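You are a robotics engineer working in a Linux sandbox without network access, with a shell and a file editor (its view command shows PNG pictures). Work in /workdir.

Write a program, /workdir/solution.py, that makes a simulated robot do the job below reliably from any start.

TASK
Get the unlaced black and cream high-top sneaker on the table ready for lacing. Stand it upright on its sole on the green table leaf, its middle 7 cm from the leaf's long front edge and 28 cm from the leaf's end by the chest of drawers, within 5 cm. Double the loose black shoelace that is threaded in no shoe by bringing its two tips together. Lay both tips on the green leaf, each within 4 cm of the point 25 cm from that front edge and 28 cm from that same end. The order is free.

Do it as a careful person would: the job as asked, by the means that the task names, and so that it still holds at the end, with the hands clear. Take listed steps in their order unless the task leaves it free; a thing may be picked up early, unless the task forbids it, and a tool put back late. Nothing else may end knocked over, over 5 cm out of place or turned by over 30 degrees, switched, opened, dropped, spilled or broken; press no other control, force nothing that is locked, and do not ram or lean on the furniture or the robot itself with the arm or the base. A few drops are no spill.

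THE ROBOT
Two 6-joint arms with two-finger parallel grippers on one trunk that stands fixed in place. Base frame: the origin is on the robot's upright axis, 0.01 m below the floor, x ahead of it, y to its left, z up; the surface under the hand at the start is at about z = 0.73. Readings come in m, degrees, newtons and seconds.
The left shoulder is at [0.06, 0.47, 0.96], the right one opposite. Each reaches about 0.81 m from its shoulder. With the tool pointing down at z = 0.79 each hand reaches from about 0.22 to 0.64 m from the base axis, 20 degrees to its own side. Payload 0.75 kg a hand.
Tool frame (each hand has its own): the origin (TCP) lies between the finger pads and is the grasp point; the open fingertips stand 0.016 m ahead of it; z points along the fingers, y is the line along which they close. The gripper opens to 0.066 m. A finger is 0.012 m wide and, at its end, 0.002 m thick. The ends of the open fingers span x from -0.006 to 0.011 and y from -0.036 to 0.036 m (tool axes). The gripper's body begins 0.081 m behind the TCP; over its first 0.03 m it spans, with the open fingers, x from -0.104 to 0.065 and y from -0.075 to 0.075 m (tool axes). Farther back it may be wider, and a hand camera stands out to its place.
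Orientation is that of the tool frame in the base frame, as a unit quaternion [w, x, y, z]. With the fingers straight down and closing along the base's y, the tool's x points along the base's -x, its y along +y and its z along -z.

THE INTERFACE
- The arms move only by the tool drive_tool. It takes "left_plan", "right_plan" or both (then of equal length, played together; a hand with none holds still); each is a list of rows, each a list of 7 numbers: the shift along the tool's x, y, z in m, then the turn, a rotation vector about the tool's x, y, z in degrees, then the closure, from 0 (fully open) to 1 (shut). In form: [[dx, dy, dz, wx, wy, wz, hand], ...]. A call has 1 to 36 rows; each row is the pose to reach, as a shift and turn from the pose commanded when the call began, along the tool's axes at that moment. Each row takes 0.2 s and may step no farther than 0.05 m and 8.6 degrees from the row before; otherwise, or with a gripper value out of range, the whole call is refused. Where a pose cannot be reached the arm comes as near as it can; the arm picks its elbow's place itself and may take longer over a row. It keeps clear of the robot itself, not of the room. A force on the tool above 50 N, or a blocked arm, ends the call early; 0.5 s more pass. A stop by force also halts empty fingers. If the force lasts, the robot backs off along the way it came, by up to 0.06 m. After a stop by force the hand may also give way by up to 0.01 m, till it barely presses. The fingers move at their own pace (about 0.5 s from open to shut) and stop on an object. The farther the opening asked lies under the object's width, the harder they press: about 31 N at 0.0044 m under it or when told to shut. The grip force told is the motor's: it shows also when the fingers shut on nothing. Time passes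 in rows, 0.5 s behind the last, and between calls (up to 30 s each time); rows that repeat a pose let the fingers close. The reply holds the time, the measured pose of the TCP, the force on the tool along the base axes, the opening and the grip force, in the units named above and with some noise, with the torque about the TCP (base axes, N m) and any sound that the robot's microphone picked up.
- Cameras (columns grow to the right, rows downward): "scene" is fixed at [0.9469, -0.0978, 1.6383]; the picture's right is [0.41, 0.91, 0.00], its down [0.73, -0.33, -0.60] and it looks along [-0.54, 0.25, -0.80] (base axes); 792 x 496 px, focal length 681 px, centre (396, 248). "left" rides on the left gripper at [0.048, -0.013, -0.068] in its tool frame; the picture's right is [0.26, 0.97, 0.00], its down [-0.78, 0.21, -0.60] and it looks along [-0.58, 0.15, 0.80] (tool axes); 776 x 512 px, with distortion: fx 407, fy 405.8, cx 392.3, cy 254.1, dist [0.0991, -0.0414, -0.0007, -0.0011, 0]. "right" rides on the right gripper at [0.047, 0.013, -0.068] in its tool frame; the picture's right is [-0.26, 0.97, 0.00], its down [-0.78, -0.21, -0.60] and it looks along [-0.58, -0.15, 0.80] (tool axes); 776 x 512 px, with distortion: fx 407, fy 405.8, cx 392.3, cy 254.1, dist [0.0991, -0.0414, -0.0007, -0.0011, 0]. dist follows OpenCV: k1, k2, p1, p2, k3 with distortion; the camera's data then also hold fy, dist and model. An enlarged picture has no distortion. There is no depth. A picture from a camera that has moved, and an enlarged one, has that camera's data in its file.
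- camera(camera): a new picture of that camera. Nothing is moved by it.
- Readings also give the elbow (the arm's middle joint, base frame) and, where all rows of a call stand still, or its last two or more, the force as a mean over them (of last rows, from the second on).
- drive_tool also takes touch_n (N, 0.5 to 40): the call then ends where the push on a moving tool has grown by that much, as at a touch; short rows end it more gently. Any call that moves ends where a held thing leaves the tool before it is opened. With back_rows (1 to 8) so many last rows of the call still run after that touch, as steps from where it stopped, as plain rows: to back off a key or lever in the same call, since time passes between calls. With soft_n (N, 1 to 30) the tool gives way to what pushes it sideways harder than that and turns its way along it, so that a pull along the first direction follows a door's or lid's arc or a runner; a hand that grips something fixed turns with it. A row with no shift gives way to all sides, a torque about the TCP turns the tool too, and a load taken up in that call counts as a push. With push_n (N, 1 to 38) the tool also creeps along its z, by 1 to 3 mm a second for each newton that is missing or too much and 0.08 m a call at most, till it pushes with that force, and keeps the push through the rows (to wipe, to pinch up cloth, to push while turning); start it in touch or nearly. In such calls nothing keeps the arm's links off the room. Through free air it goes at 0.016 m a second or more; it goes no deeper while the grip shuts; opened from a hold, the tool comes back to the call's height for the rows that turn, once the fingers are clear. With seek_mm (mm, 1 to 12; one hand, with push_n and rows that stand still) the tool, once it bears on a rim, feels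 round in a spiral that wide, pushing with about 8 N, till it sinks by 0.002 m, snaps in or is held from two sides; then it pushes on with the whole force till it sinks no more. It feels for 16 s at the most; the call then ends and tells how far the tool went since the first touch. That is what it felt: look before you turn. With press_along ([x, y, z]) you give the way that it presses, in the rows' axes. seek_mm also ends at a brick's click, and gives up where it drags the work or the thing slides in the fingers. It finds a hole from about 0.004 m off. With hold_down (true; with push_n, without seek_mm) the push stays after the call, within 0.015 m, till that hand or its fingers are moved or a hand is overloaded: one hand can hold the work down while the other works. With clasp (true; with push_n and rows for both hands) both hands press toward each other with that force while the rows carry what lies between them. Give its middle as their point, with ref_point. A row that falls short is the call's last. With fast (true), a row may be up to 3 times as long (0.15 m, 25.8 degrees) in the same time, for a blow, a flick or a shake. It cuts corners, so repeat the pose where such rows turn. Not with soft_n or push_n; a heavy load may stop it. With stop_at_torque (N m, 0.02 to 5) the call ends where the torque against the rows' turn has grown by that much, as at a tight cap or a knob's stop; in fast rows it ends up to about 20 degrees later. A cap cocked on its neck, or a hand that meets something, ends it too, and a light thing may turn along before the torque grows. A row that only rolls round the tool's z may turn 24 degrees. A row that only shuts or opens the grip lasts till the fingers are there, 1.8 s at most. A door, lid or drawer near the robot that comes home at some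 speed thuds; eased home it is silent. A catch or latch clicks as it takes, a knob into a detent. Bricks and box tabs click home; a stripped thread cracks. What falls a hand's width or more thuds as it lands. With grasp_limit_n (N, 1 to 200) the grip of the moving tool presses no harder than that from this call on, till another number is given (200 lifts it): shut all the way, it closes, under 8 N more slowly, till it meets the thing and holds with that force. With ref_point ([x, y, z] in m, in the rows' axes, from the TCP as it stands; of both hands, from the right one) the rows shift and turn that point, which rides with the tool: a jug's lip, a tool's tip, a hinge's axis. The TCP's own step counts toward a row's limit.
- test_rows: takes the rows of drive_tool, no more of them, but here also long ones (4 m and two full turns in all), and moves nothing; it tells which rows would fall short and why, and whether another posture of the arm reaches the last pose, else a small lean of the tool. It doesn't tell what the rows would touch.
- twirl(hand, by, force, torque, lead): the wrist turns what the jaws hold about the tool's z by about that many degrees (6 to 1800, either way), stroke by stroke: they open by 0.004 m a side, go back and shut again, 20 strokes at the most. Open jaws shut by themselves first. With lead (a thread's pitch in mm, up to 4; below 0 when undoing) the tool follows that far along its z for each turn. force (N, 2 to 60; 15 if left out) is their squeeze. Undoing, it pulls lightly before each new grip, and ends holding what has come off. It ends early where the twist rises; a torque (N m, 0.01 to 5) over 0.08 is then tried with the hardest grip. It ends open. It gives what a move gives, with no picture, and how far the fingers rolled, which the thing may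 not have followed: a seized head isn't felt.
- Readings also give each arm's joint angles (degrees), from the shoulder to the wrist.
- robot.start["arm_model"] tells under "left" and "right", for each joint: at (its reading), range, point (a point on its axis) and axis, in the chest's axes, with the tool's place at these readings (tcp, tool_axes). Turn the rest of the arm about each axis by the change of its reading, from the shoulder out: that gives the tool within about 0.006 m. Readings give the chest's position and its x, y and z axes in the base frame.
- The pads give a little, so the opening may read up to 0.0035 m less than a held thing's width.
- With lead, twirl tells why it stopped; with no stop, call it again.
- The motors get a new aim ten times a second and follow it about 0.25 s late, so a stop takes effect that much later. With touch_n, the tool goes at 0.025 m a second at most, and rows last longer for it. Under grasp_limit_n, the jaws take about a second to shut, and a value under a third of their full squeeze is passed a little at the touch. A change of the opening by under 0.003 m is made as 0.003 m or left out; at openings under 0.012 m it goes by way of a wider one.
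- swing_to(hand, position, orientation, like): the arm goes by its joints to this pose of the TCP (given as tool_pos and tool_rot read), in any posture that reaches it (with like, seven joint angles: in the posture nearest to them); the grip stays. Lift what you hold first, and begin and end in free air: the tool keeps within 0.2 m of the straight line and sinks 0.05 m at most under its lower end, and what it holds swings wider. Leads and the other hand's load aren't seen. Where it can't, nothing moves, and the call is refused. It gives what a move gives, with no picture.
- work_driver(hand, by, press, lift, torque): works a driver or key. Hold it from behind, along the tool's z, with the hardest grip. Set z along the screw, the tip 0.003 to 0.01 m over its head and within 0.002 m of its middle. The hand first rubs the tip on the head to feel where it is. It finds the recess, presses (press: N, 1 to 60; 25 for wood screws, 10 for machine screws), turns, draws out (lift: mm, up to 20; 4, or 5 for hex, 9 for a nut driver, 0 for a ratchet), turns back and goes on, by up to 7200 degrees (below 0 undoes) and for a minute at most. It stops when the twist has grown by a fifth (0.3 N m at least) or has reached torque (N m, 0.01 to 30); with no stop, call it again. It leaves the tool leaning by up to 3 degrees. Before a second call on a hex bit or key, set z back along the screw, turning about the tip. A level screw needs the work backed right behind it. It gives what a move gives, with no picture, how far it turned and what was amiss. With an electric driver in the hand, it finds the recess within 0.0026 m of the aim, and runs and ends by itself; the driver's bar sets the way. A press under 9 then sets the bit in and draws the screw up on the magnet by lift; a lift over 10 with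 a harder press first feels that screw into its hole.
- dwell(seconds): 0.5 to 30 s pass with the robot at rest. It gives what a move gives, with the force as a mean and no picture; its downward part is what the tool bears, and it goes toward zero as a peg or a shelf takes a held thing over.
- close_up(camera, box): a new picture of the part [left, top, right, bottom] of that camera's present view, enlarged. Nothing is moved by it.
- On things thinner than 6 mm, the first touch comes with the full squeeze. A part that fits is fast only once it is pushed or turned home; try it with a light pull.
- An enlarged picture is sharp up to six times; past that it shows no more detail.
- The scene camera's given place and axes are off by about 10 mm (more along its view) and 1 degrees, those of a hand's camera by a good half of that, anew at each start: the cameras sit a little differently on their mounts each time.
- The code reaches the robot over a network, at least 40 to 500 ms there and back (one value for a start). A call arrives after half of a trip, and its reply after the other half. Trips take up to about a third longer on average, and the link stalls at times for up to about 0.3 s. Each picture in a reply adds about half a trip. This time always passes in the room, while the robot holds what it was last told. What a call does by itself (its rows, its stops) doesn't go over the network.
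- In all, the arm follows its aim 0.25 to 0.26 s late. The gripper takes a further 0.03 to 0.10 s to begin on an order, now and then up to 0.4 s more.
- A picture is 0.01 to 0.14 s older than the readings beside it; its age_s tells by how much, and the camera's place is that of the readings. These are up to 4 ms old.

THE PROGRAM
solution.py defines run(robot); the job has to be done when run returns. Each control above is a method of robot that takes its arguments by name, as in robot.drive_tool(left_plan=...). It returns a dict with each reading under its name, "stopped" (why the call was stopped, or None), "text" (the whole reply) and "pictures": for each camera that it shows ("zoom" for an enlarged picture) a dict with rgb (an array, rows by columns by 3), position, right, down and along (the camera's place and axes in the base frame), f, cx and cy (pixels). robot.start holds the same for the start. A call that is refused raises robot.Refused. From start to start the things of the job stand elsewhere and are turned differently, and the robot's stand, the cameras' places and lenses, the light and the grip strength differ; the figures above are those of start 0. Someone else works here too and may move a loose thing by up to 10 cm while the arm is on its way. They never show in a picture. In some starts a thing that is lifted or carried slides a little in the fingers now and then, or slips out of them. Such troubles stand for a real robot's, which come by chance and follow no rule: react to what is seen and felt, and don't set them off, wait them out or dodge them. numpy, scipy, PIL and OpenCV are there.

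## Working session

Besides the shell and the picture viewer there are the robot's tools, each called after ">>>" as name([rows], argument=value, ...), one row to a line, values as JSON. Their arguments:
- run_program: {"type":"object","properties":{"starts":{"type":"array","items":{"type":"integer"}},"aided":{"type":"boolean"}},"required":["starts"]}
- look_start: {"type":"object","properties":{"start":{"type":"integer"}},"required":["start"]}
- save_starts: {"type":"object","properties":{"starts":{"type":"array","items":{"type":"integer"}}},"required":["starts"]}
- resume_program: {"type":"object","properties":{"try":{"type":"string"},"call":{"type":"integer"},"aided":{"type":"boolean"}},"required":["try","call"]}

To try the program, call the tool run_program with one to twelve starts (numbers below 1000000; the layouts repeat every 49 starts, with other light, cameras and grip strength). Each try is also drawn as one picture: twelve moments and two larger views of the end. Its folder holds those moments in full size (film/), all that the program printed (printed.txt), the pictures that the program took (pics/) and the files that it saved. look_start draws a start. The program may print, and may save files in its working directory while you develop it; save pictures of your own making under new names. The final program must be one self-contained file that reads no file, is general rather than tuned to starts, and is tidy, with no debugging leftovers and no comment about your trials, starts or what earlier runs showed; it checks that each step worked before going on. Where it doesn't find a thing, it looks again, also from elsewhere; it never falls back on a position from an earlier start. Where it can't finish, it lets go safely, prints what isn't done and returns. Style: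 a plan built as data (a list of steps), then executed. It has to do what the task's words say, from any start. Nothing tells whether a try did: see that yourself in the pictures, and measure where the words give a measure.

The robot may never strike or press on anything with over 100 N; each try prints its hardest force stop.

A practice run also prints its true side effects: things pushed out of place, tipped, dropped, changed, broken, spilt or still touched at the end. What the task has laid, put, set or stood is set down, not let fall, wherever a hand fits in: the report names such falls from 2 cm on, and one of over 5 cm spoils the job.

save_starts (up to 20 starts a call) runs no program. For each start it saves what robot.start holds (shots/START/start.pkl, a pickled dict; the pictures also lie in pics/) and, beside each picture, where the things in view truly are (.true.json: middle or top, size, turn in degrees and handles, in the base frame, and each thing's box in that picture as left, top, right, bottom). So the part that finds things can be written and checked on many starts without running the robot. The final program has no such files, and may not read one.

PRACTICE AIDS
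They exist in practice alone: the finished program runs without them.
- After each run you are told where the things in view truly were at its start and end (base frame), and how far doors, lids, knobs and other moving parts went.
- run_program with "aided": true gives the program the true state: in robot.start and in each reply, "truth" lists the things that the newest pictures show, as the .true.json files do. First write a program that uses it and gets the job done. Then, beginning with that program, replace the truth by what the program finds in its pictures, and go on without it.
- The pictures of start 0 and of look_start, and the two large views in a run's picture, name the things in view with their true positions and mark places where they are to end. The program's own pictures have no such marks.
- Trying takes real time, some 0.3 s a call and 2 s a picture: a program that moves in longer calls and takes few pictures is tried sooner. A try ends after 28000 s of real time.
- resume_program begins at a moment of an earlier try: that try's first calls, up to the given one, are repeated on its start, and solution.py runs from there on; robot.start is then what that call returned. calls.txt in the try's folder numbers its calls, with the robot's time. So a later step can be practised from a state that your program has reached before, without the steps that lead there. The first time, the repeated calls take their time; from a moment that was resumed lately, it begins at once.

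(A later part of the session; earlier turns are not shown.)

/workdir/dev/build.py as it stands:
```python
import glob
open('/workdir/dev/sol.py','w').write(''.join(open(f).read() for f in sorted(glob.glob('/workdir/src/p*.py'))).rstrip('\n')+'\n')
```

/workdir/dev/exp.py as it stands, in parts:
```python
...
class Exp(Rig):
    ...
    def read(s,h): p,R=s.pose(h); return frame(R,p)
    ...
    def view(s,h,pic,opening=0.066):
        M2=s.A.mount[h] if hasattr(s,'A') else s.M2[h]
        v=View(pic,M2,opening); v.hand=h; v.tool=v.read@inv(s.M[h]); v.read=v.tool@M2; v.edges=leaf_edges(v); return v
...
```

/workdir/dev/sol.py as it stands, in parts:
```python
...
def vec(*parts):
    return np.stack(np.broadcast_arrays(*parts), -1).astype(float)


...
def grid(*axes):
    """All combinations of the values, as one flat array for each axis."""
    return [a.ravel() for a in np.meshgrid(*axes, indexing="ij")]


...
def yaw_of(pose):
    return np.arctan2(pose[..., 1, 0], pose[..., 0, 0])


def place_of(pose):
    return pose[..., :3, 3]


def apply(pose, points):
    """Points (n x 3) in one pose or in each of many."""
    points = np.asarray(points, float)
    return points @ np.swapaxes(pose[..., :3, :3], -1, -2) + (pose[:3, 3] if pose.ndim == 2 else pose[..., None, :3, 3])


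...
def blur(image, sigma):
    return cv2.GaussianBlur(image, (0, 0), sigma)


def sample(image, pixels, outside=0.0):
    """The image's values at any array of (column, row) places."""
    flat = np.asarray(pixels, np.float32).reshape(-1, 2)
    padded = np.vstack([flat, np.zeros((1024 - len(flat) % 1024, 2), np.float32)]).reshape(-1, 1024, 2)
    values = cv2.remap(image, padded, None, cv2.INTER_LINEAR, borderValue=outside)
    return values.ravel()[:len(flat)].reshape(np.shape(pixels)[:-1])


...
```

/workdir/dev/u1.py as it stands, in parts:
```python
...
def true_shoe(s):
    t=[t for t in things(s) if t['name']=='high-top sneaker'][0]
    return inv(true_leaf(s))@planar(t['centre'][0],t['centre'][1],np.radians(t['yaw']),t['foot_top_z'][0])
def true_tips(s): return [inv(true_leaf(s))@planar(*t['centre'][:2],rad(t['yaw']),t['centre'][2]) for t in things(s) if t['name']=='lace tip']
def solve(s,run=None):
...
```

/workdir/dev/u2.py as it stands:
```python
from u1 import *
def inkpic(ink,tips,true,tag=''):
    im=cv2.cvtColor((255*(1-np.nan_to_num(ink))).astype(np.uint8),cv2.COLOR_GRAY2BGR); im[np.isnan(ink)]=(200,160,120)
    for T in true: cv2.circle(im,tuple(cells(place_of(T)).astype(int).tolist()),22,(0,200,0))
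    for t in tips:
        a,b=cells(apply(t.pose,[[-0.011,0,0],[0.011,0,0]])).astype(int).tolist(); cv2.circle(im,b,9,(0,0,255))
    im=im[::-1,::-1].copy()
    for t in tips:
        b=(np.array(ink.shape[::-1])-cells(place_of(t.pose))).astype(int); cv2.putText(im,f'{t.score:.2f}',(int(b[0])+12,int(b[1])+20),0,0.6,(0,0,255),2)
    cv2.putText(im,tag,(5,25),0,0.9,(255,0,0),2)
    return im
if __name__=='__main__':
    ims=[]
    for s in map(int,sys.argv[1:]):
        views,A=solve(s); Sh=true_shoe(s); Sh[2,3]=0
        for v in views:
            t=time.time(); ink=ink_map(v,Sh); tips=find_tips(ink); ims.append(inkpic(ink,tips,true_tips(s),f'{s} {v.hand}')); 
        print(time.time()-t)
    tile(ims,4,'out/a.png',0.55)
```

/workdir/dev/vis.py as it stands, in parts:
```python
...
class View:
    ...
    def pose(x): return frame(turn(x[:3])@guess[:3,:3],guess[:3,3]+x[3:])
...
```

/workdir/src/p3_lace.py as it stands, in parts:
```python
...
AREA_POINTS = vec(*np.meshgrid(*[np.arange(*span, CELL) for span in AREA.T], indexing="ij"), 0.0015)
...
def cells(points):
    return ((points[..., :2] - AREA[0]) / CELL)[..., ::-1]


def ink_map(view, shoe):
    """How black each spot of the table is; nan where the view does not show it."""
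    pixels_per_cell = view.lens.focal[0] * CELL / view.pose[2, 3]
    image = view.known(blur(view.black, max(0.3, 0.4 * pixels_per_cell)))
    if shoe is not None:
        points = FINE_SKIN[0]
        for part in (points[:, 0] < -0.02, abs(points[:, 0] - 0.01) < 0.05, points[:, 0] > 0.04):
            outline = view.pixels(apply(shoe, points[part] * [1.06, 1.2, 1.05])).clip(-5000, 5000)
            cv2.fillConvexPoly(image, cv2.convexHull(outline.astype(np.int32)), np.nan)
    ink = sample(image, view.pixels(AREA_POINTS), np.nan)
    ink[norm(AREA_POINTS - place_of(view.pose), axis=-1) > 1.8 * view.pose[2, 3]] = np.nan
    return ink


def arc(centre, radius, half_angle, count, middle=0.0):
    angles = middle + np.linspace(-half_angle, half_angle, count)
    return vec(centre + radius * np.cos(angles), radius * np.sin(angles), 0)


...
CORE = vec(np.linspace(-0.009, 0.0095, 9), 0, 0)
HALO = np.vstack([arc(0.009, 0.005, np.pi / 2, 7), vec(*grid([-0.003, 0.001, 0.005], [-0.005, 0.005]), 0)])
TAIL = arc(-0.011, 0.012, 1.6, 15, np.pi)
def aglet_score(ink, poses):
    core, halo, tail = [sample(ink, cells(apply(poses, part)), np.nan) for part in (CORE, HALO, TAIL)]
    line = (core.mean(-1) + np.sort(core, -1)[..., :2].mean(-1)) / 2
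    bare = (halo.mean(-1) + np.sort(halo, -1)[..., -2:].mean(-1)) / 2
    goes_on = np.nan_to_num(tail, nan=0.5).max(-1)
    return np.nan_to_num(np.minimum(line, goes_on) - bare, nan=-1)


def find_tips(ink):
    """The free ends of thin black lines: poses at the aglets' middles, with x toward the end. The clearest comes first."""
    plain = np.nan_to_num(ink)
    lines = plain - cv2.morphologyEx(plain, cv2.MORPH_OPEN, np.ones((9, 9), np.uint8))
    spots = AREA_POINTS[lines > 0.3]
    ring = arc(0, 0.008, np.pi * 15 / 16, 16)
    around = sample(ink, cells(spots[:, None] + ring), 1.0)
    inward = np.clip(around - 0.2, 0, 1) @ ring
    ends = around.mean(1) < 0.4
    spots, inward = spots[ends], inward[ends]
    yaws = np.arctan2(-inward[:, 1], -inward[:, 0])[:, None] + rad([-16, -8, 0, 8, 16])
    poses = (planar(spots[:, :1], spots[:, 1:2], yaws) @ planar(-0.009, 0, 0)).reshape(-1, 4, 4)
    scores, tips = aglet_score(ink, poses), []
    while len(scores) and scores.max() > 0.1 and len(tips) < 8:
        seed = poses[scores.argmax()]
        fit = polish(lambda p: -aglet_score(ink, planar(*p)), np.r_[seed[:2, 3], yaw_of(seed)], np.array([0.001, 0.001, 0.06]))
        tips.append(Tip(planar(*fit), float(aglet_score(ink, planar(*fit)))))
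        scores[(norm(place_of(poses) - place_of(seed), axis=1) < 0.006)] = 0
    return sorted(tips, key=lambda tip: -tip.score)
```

View /workdir/dev/out/a.png

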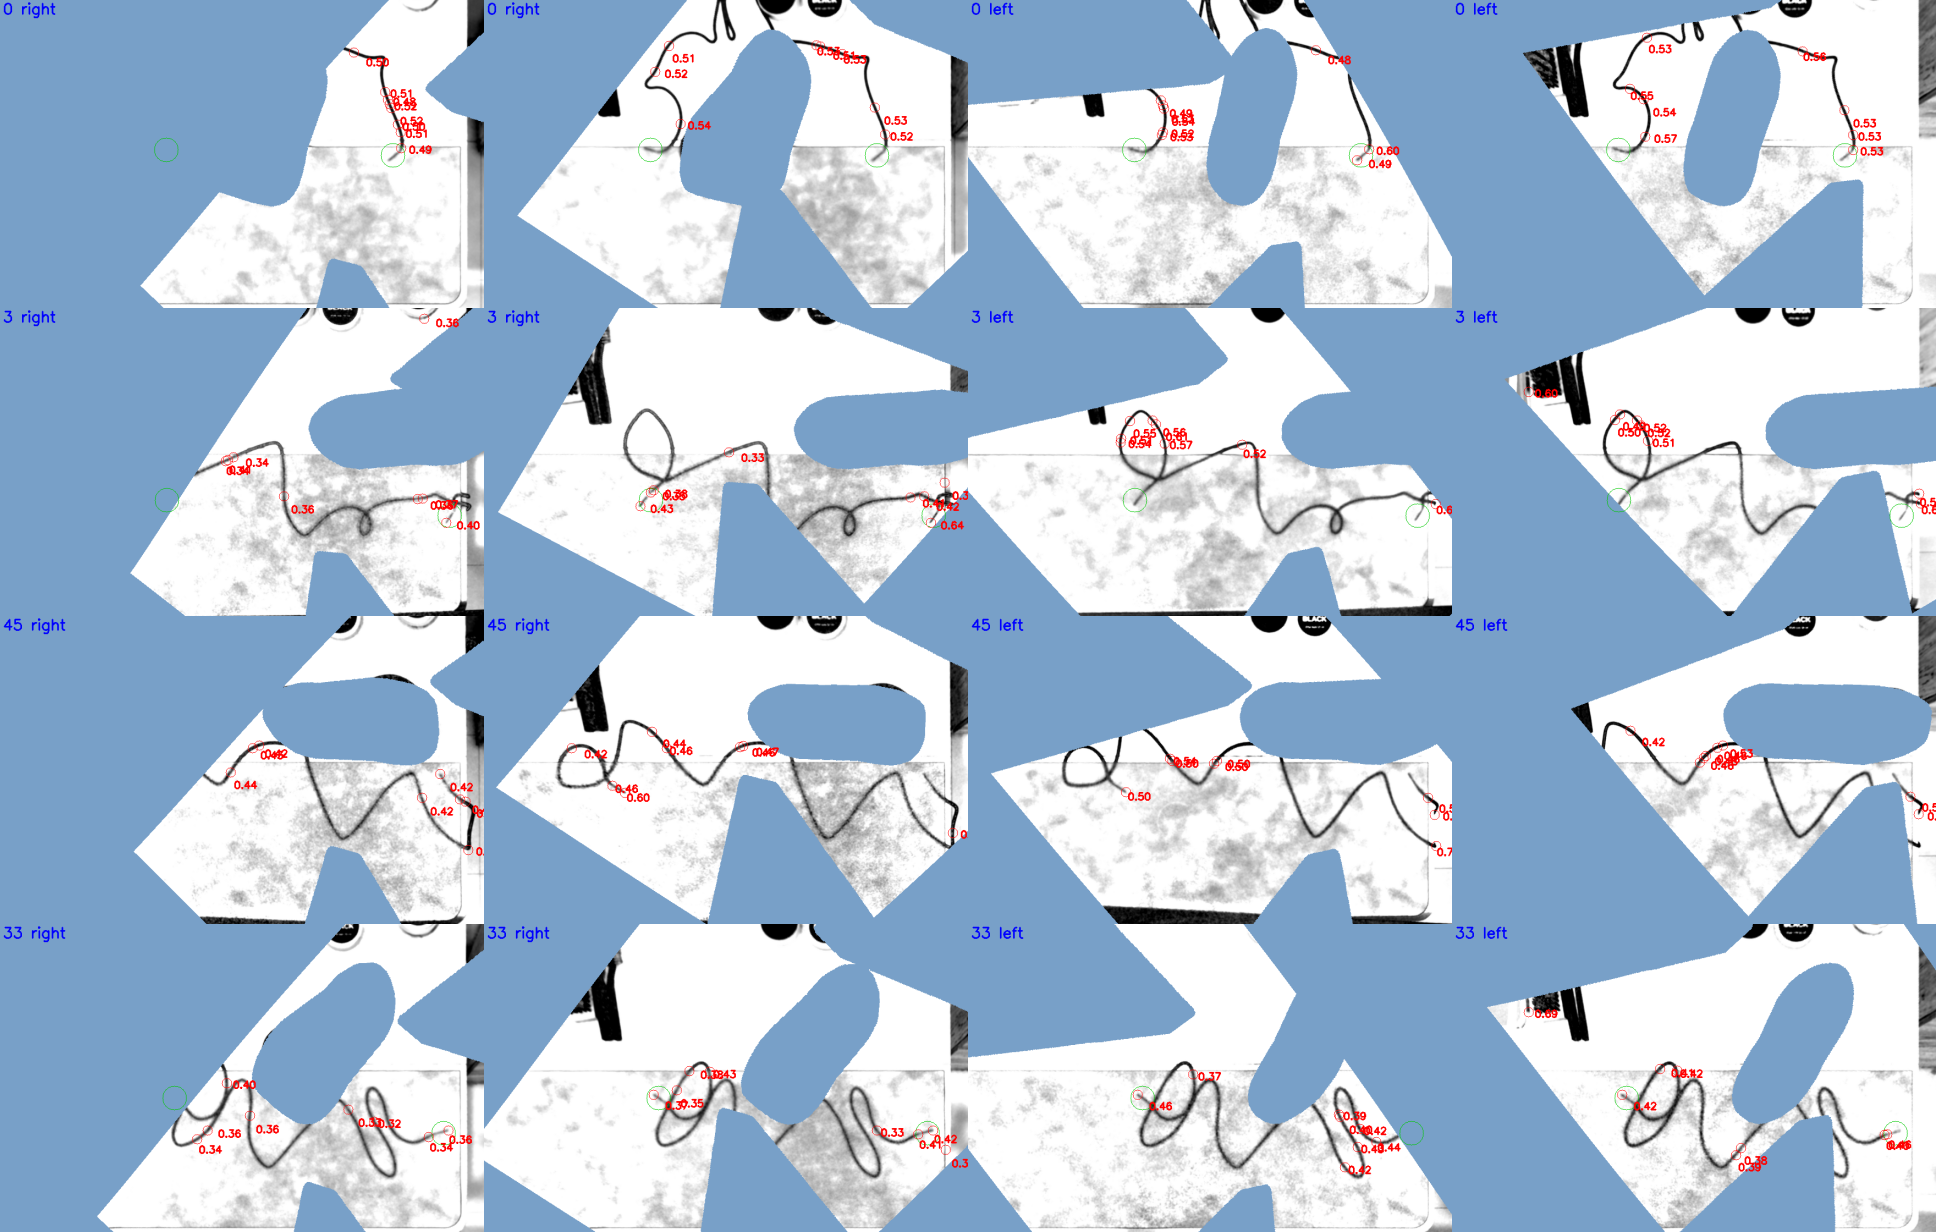

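```bash
cd /workdir/src; python3 - <<'E'
s=open('p3_lace.py').read()
s=s.replace("""    ink[norm(AREA_POINTS - place_of(view.pose), axis=-1) > 1.8 * view.pose[2, 3]] = np.nan
    return ink
""","""    ink[norm(AREA_POINTS - place_of(view.pose), axis=-1) > 1.8 * view.pose[2, 3]] = np.nan
    ground = cv2.morphologyEx(blur(np.nan_to_num(ink), 1), cv2.MORPH_OPEN, np.ones((13, 13), np.uint8))
    ground = np.minimum(blur(ground, 2), 0.5)
    return (ink - ground) / (1 - ground)
""")
s=s.replace("bare = (halo.mean(-1) + np.sort(halo, -1)[..., -2:].mean(-1)) / 2","bare = 0.2 * halo.mean(-1) + halo.max(-1)")
s=s.replace("HALO = np.vstack([arc(0.009, 0.005, np.pi / 2, 7), vec(*grid([-0.003, 0.001, 0.005], [-0.005, 0.005]), 0)])",
"HALO = np.vstack([arc(0.009, 0.0055, np.pi / 2, 9), arc(0.009, 0.009, 0.5, 5),\n                  vec(*grid([-0.001, 0.002, 0.005], [-0.0055, 0.0055]), 0)])")
s=s.replace("""    plain = np.nan_to_num(ink)
    lines = plain - cv2.morphologyEx(plain, cv2.MORPH_OPEN, np.ones((9, 9), np.uint8))
    spots = AREA_POINTS[lines > 0.3]
""","""    spots = AREA_POINTS[ink > 0.25]
""").replace("ends = around.mean(1) < 0.4","ends = around.mean(1) < 0.3").replace("axis=1) < 0.006)] = 0","axis=1) < 0.008)] = 0")
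open('p3_lace.py','w').write(s)
E
cd ../dev; python3 build.py; cat > u3.py <<'E'
from u2 import *
np.set_printoptions(precision=3,suppress=True,linewidth=200)
for s in S:
    views,A=solve(s); Sh=true_shoe(s); Sh[2,3]=0; TT=true_tips(s); print(s,len(TT))
    for v in views:
        ink=ink_map(v,Sh); tips=find_tips(ink); out=[]
        for k,T in enumerate(TT):
            vis=np.isfinite(sample(ink,cells(apply(T,HALO)),np.nan)).all(); m=[t for t in tips if norm(place_of(t.pose)-place_of(T))<0.015]
            if m: out.append(f"T{k} {m[0].score:.2f} {(apply(inv(T),place_of(m[0].pose))[:2]*1000).round().astype(int)} {np.degrees(yaw_of(inv(T)@m[0].pose)):.0f}")
            elif vis: out.append(f'T{k} MISSED')
        out+=[f"F {t.score:.2f} {t.pose[:2,3].round(2)}" for t in tips if all(norm(place_of(t.pose)-place_of(T))>0.015 for T in TT)]
        print('   ',' | '.join(out))
E
python3 u3.py
```

```text
0 2
    T1 0.45 [1 3] -0 | F 0.29 [0.3  0.11] | F 0.22 [0.54 0.09] | F 0.20 [0.55 0.06] | F 0.18 [0.01 0.31] | F 0.15 [0.01 0.38] | F 0.15 [0.01 0.49] | F 0.14 [0.01 0.09]
    T0 0.26 [ 3 -1] -4 | T1 0.39 [3 3] -1 | F 0.26 [0.3  0.11] | F 0.19 [0.29 0.51] | F 0.16 [0.01 0.48] | F 0.15 [ 0.3  -0.02] | F 0.14 [0.3  0.49] | F 0.12 [0.29 0.5 ]
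    T0 0.22 [0 0] -3 | T1 0.48 [0 3] 1 | F 0.38 [0.3  0.11] | F 0.18 [0.29 0.51] | F 0.17 [0.01 0.55] | F 0.17 [0.01 0.56] | F 0.16 [0.01 0.13] | F 0.15 [0.29 0.51]
    T0 0.32 [-1  0] -4 | T1 0.33 [2 3] -4 | F 0.38 [0.3  0.11] | F 0.27 [0.29 0.51] | F 0.17 [ 0.38 -0.02] | F 0.17 [0.31 0.11] | F 0.13 [0.32 0.48] | F 0.12 [0.29 0.5 ]
1 2
    T0 0.45 [0 0] -0 | T1 0.41 [2 1] -1 | F 0.26 [0.23 0.05] | F 0.21 [0.55 0.1 ] | F 0.21 [0.06 0.  ] | F 0.17 [0.29 0.07] | F 0.15 [0.08 0.  ] | F 0.12 [0.25 0.44]
    T0 0.36 [0 0] 1 | T1 0.53 [2 0] -0 | F 0.44 [ 0.33 -0.02] | F 0.37 [0.38 0.66] | F 0.36 [0.52 0.31] | F 0.25 [0.22 0.05] | F 0.25 [0.25 0.44] | F 0.20 [0.14 0.  ]
    T0 0.37 [-1  2] -1 | F 0.22 [0.25 0.44] | F 0.11 [0.01 0.43]
    T0 0.39 [0 2] -2 | T1 0.37 [1 2] -1 | F 0.27 [0.23 0.05] | F 0.25 [ 0.29 -0.02] | F 0.22 [0.3  0.07] | F 0.20 [0.25 0.44]
3 2
    T1 0.38 [4 3] -1 | F 0.46 [ 0.22 -0.  ] | F 0.27 [0.2 0. ] | F 0.23 [0.54 0.09] | F 0.17 [0.2  0.15]
    T0 0.45 [ 9 -9] -5 | T1 0.60 [2 2] 0 | F 0.33 [0.23 0.53] | F 0.25 [0.23 0.  ] | F 0.25 [0.23 0.53] | F 0.12 [ 0.22 -0.  ]
    T0 0.45 [-4  4] -2 | T1 0.43 [-2  1] -1 | F 0.67 [0.21 0.  ] | F 0.22 [0.3  0.39] | F 0.19 [0.29 0.41] | F 0.18 [0.23 0.51] | F 0.18 [0.2  0.31] | F 0.16 [0.02 0.  ]
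    T1 0.34 [-2  2] -1 | F 0.71 [ 0.21 -0.  ] | F 0.71 [0.42 0.7 ] | F 0.67 [ 0.22 -0.  ] | F 0.25 [0.38 0.66] | F 0.23 [0.23 0.51] | F 0.20 [0.3  0.32] | F 0.20 [0.39 0.63]
4 2
    T0 0.40 [1 1] -0 | T1 0.25 [-3  1] -1 | F 0.36 [0.15 0.53] | F 0.27 [0.17 0.05] | F 0.26 [0.55 0.26] | F 0.25 [0.54 0.1 ] | F 0.22 [0.14 0.  ] | F 0.19 [0.54 0.09]
    T0 0.34 [3 1] -2 | T1 0.40 [-1  0] -0 | F 0.39 [0.49 0.59] | F 0.32 [0.51 0.6 ] | F 0.31 [ 0.35 -0.01] | F 0.24 [0.38 0.66] | F 0.22 [0.15 0.53] | F 0.21 [0.39 0.64]
    T0 0.38 [-1  1] -2 | T1 0.42 [-1  0] -1 | F 0.27 [0.15 0.53] | F 0.22 [ 0.06 -0.02] | F 0.21 [0.17 0.04] | F 0.17 [0.17 0.05]
    T0 0.45 [-1  1] 0 | T1 0.45 [-3  0] -0 | F 0.36 [0.55 0.1 ] | F 0.25 [0.3  0.33] | F 0.23 [0.17 0.05] | F 0.21 [0.15 0.53] | F 0.18 [ 0.08 -0.02] | F 0.15 [ 0.52 -0.01]
6 2
    T1 0.45 [3 0] 0 | F 0.41 [ 0.03 -0.  ] | F 0.34 [0.31 0.47] | F 0.28 [ 0.34 -0.02] | F 0.23 [0.31 0.09] | F 0.21 [0.04 0.  ] | F 0.20 [0.25 0.09] | F 0.15 [0.2 0. ]
    T0 MISSED | T1 0.52 [3 0] 1 | F 0.56 [0.31 0.47] | F 0.46 [0.39 0.67] | F 0.36 [0.43 0.66] | F 0.31 [0.51 0.61] | F 0.29 [0.41 0.69] | F 0.28 [ 0.38 -0.02] | F 0.19 [ 0.37 -0.01]
    T0 0.26 [ 9 -3] -6 | T1 0.44 [-4  2] 0 | F 0.54 [0.31 0.48] | F 0.23 [0.42 0.71] | F 0.15 [0.36 0.61] | F 0.14 [0.29 0.4 ] | F 0.13 [0.38 0.71]
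    T0 MISSED | T1 0.44 [4 0] 1 | F 0.61 [0.31 0.49] | F 0.42 [0.4  0.69] | F 0.30 [0.47 0.68] | F 0.29 [0.42 0.71] | F 0.27 [0.51 0.62] | F 0.24 [0.29 0.51] | F 0.22 [0.25 0.09]
9 1
    F 0.33 [0.18 0.08] | F 0.20 [0.17 0.1 ] | F 0.18 [0.54 0.08] | F 0.14 [0.53 0.2 ] | F 0.14 [0.55 0.09] | F 0.12 [0.29 0.08]
    T0 0.35 [-2  1] 4 | F 0.46 [0.18 0.08] | F 0.24 [ 0.33 -0.02] | F 0.23 [0.26 0.55] | F 0.22 [0.2 0. ] | F 0.18 [0.17 0.1 ] | F 0.16 [0.22 0.  ] | F 0.13 [0.22 0.19]
    T0 0.40 [0 0] -3 | F 0.41 [0.18 0.08] | F 0.29 [0.26 0.54] | F 0.19 [0.01 0.35]
    T0 0.46 [-7  4] -1 | F 0.25 [0.26 0.55] | F 0.22 [ 0.37 -0.  ] | F 0.20 [ 0.35 -0.01] | F 0.12 [0.29 0.08] | F 0.11 [ 0.35 -0.02]
17 2
    T0 0.36 [-2  1] 1 | F 0.62 [0.24 0.51] | F 0.48 [ 0.31 -0.01] | F 0.30 [0.24 0.18] | F 0.30 [ 0.24 -0.02] | F 0.26 [0.24 0.54] | F 0.22 [0.01 0.17] | F 0.18 [0.01 0.19]
    T0 0.37 [-2  1] 4 | F 0.50 [0.24 0.51] | F 0.47 [0.38 0.67] | F 0.24 [0.3  0.17] | F 0.23 [0.24 0.54] | F 0.23 [0.01 0.06] | F 0.19 [0.3  0.49] | F 0.16 [0.24 0.18]
    T0 0.43 [-1  1] 4 | F 0.55 [0.46 0.7 ] | F 0.52 [0.38 0.66] | F 0.48 [0.24 0.51] | F 0.39 [0.51 0.6 ] | F 0.35 [0.38 0.7 ] | F 0.32 [0.39 0.71] | F 0.32 [0.3  0.45]
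    T0 0.35 [-1  2] -0 | F 0.55 [0.24 0.51] | F 0.51 [0.3  0.37] | F 0.48 [0.3  0.37] | F 0.47 [0.3  0.35] | F 0.31 [0.31 0.35] | F 0.23 [0.23 0.53] | F 0.23 [0.31 0.17]
20 2
    T0 0.51 [ 1 -1] 1 | T1 0.37 [ 1 -3] 0 | F 0.23 [0.55 0.09] | F 0.18 [0.19 0.04] | F 0.15 [0.01 0.55] | F 0.14 [0.3  0.12] | F 0.14 [0.01 0.48] | F 0.12 [0.01 0.49]
    T0 0.41 [ 3 -1] -1 | T1 0.41 [ 1 -3] 2 | F 0.28 [0.19 0.04] | F 0.26 [ 0.34 -0.02] | F 0.18 [0.14 0.  ] | F 0.17 [0.01 0.13] | F 0.14 [0.01 0.14]
    T0 0.33 [-2  0] -0 | T1 0.49 [ 0 -4] -0 | F 0.24 [0.53 0.32] | F 0.12 [0.08 0.  ] | F 0.11 [0.3  0.11]
    T0 0.47 [-2 -1] -1 | T1 0.37 [-1 -4] 1 | F 0.28 [0.43 0.7 ] | F 0.27 [0.39 0.64] | F 0.24 [0.19 0.03] | F 0.20 [0.54 0.09] | F 0.18 [0.38 0.66] | F 0.15 [0.54 0.08]
28 2
    T1 0.45 [-6  0] -5
    T0 0.43 [ 0 -1] -1 | T1 0.55 [-5  0] -1 | F 0.38 [ 0.35 -0.01] | F 0.28 [0.25 0.5 ] | F 0.24 [0.28 0.07] | F 0.17 [0.54 0.09] | F 0.15 [0.53 0.19] | F 0.14 [ 0.33 -0.02]
    T0 0.40 [-1 -1] 0 | F 0.19 [0.25 0.5 ]
    T0 0.43 [-1  0] 1 | T1 0.33 [-7 -2] -1 | F 0.25 [0.24 0.5 ] | F 0.18 [0.28 0.08] | F 0.15 [0.55 0.09] | F 0.14 [0.29 0.29] | F 0.14 [0.29 0.3 ]
33 2
    T1 0.36 [-2  2] 2 | F 0.32 [ 0.29 -0.01] | F 0.23 [0.01 0.63] | F 0.22 [0.54 0.1 ] | F 0.19 [0.54 0.09] | F 0.18 [0.17 0.06] | F 0.15 [0.01 0.07] | F 0.13 [0.17 0.07]
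    T0 0.33 [-1  0] 0 | T1 0.36 [1 3] -1 | F 0.43 [ 0.33 -0.02] | F 0.31 [0.17 0.06] | F 0.25 [0.01 0.63] | F 0.23 [0.38 0.66] | F 0.23 [ 0.3  -0.02] | F 0.22 [0.14 0.  ]
    T0 0.46 [-1  0] -0 | F 0.22 [0.01 0.56] | F 0.16 [0.29 0.33] | F 0.13 [0.29 0.34]
    T0 0.41 [1 0] -1 | T1 0.26 [-1  1] 1 | F 0.70 [0.41 0.7 ] | F 0.35 [0.17 0.06] | F 0.27 [0.41 0.65] | F 0.25 [0.55 0.09] | F 0.16 [ 0.42 -0.01] | F 0.13 [ 0.35 -0.03]
40 2
    T0 0.33 [-1  1] -1 | T1 0.38 [1 0] -1 | F 0.28 [0.55 0.09] | F 0.24 [0.22 0.37] | F 0.23 [0.01 0.62] | F 0.21 [0.23 0.12] | F 0.16 [0.11 0.  ] | F 0.16 [0.13 0.  ]
    T0 0.30 [1 2] 1 | T1 0.28 [2 0] -7 | F 0.39 [ 0.36 -0.02] | F 0.37 [0.31 0.03] | F 0.29 [0.42 0.67] | F 0.27 [0.3 0. ] | F 0.25 [0.23 0.12] | F 0.23 [0.01 0.61]
    T0 0.32 [-1  0] 2 | T1 0.29 [-1  0] -5 | F 0.26 [0.23 0.12] | F 0.23 [0.29 0.22] | F 0.21 [0.01 0.55] | F 0.19 [0.3  0.39] | F 0.19 [0.01 0.53] | F 0.18 [0.3 0.2]
    T0 0.27 [2 0] -2 | F 0.21 [0.22 0.36] | F 0.18 [0.29 0.33] | F 0.17 [0.29 0.08] | F 0.15 [ 0.08 -0.02] | F 0.15 [ 0.36 -0.02] | F 0.14 [0.23 0.  ] | F 0.14 [0.07 0.  ]
45 0
    F 0.41 [0.26 0.03] | F 0.32 [ 0.15 -0.01] | F 0.27 [0.24 0.02] | F 0.18 [ 0.21 -0.02] | F 0.18 [ 0.22 -0.01] | F 0.17 [0.27 0.1 ] | F 0.16 [0.17 0.19] | F 0.15 [0.54 0.09]
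    F 0.62 [0.24 0.59] | F 0.36 [ 0.35 -0.01] | F 0.28 [0.26 0.03] | F 0.24 [0.24 0.02] | F 0.20 [0.27 0.  ] | F 0.18 [ 0.34 -0.01] | F 0.17 [0.26 0.62] | F 0.15 [0.21 0.25]
    F 0.92 [ 0.21 -0.01] | F 0.67 [ 0.14 -0.  ] | F 0.48 [0.25 0.56] | F 0.43 [0.26 0.03] | F 0.25 [0.3  0.32] | F 0.23 [ 0.22 -0.01] | F 0.22 [0.02 0.01] | F 0.20 [0.3  0.38]
    F 0.91 [ 0.21 -0.01] | F 0.42 [ 0.14 -0.  ] | F 0.39 [0.26 0.03] | F 0.23 [ 0.22 -0.  ] | F 0.18 [0.3  0.38] | F 0.15 [0.3  0.47]
```

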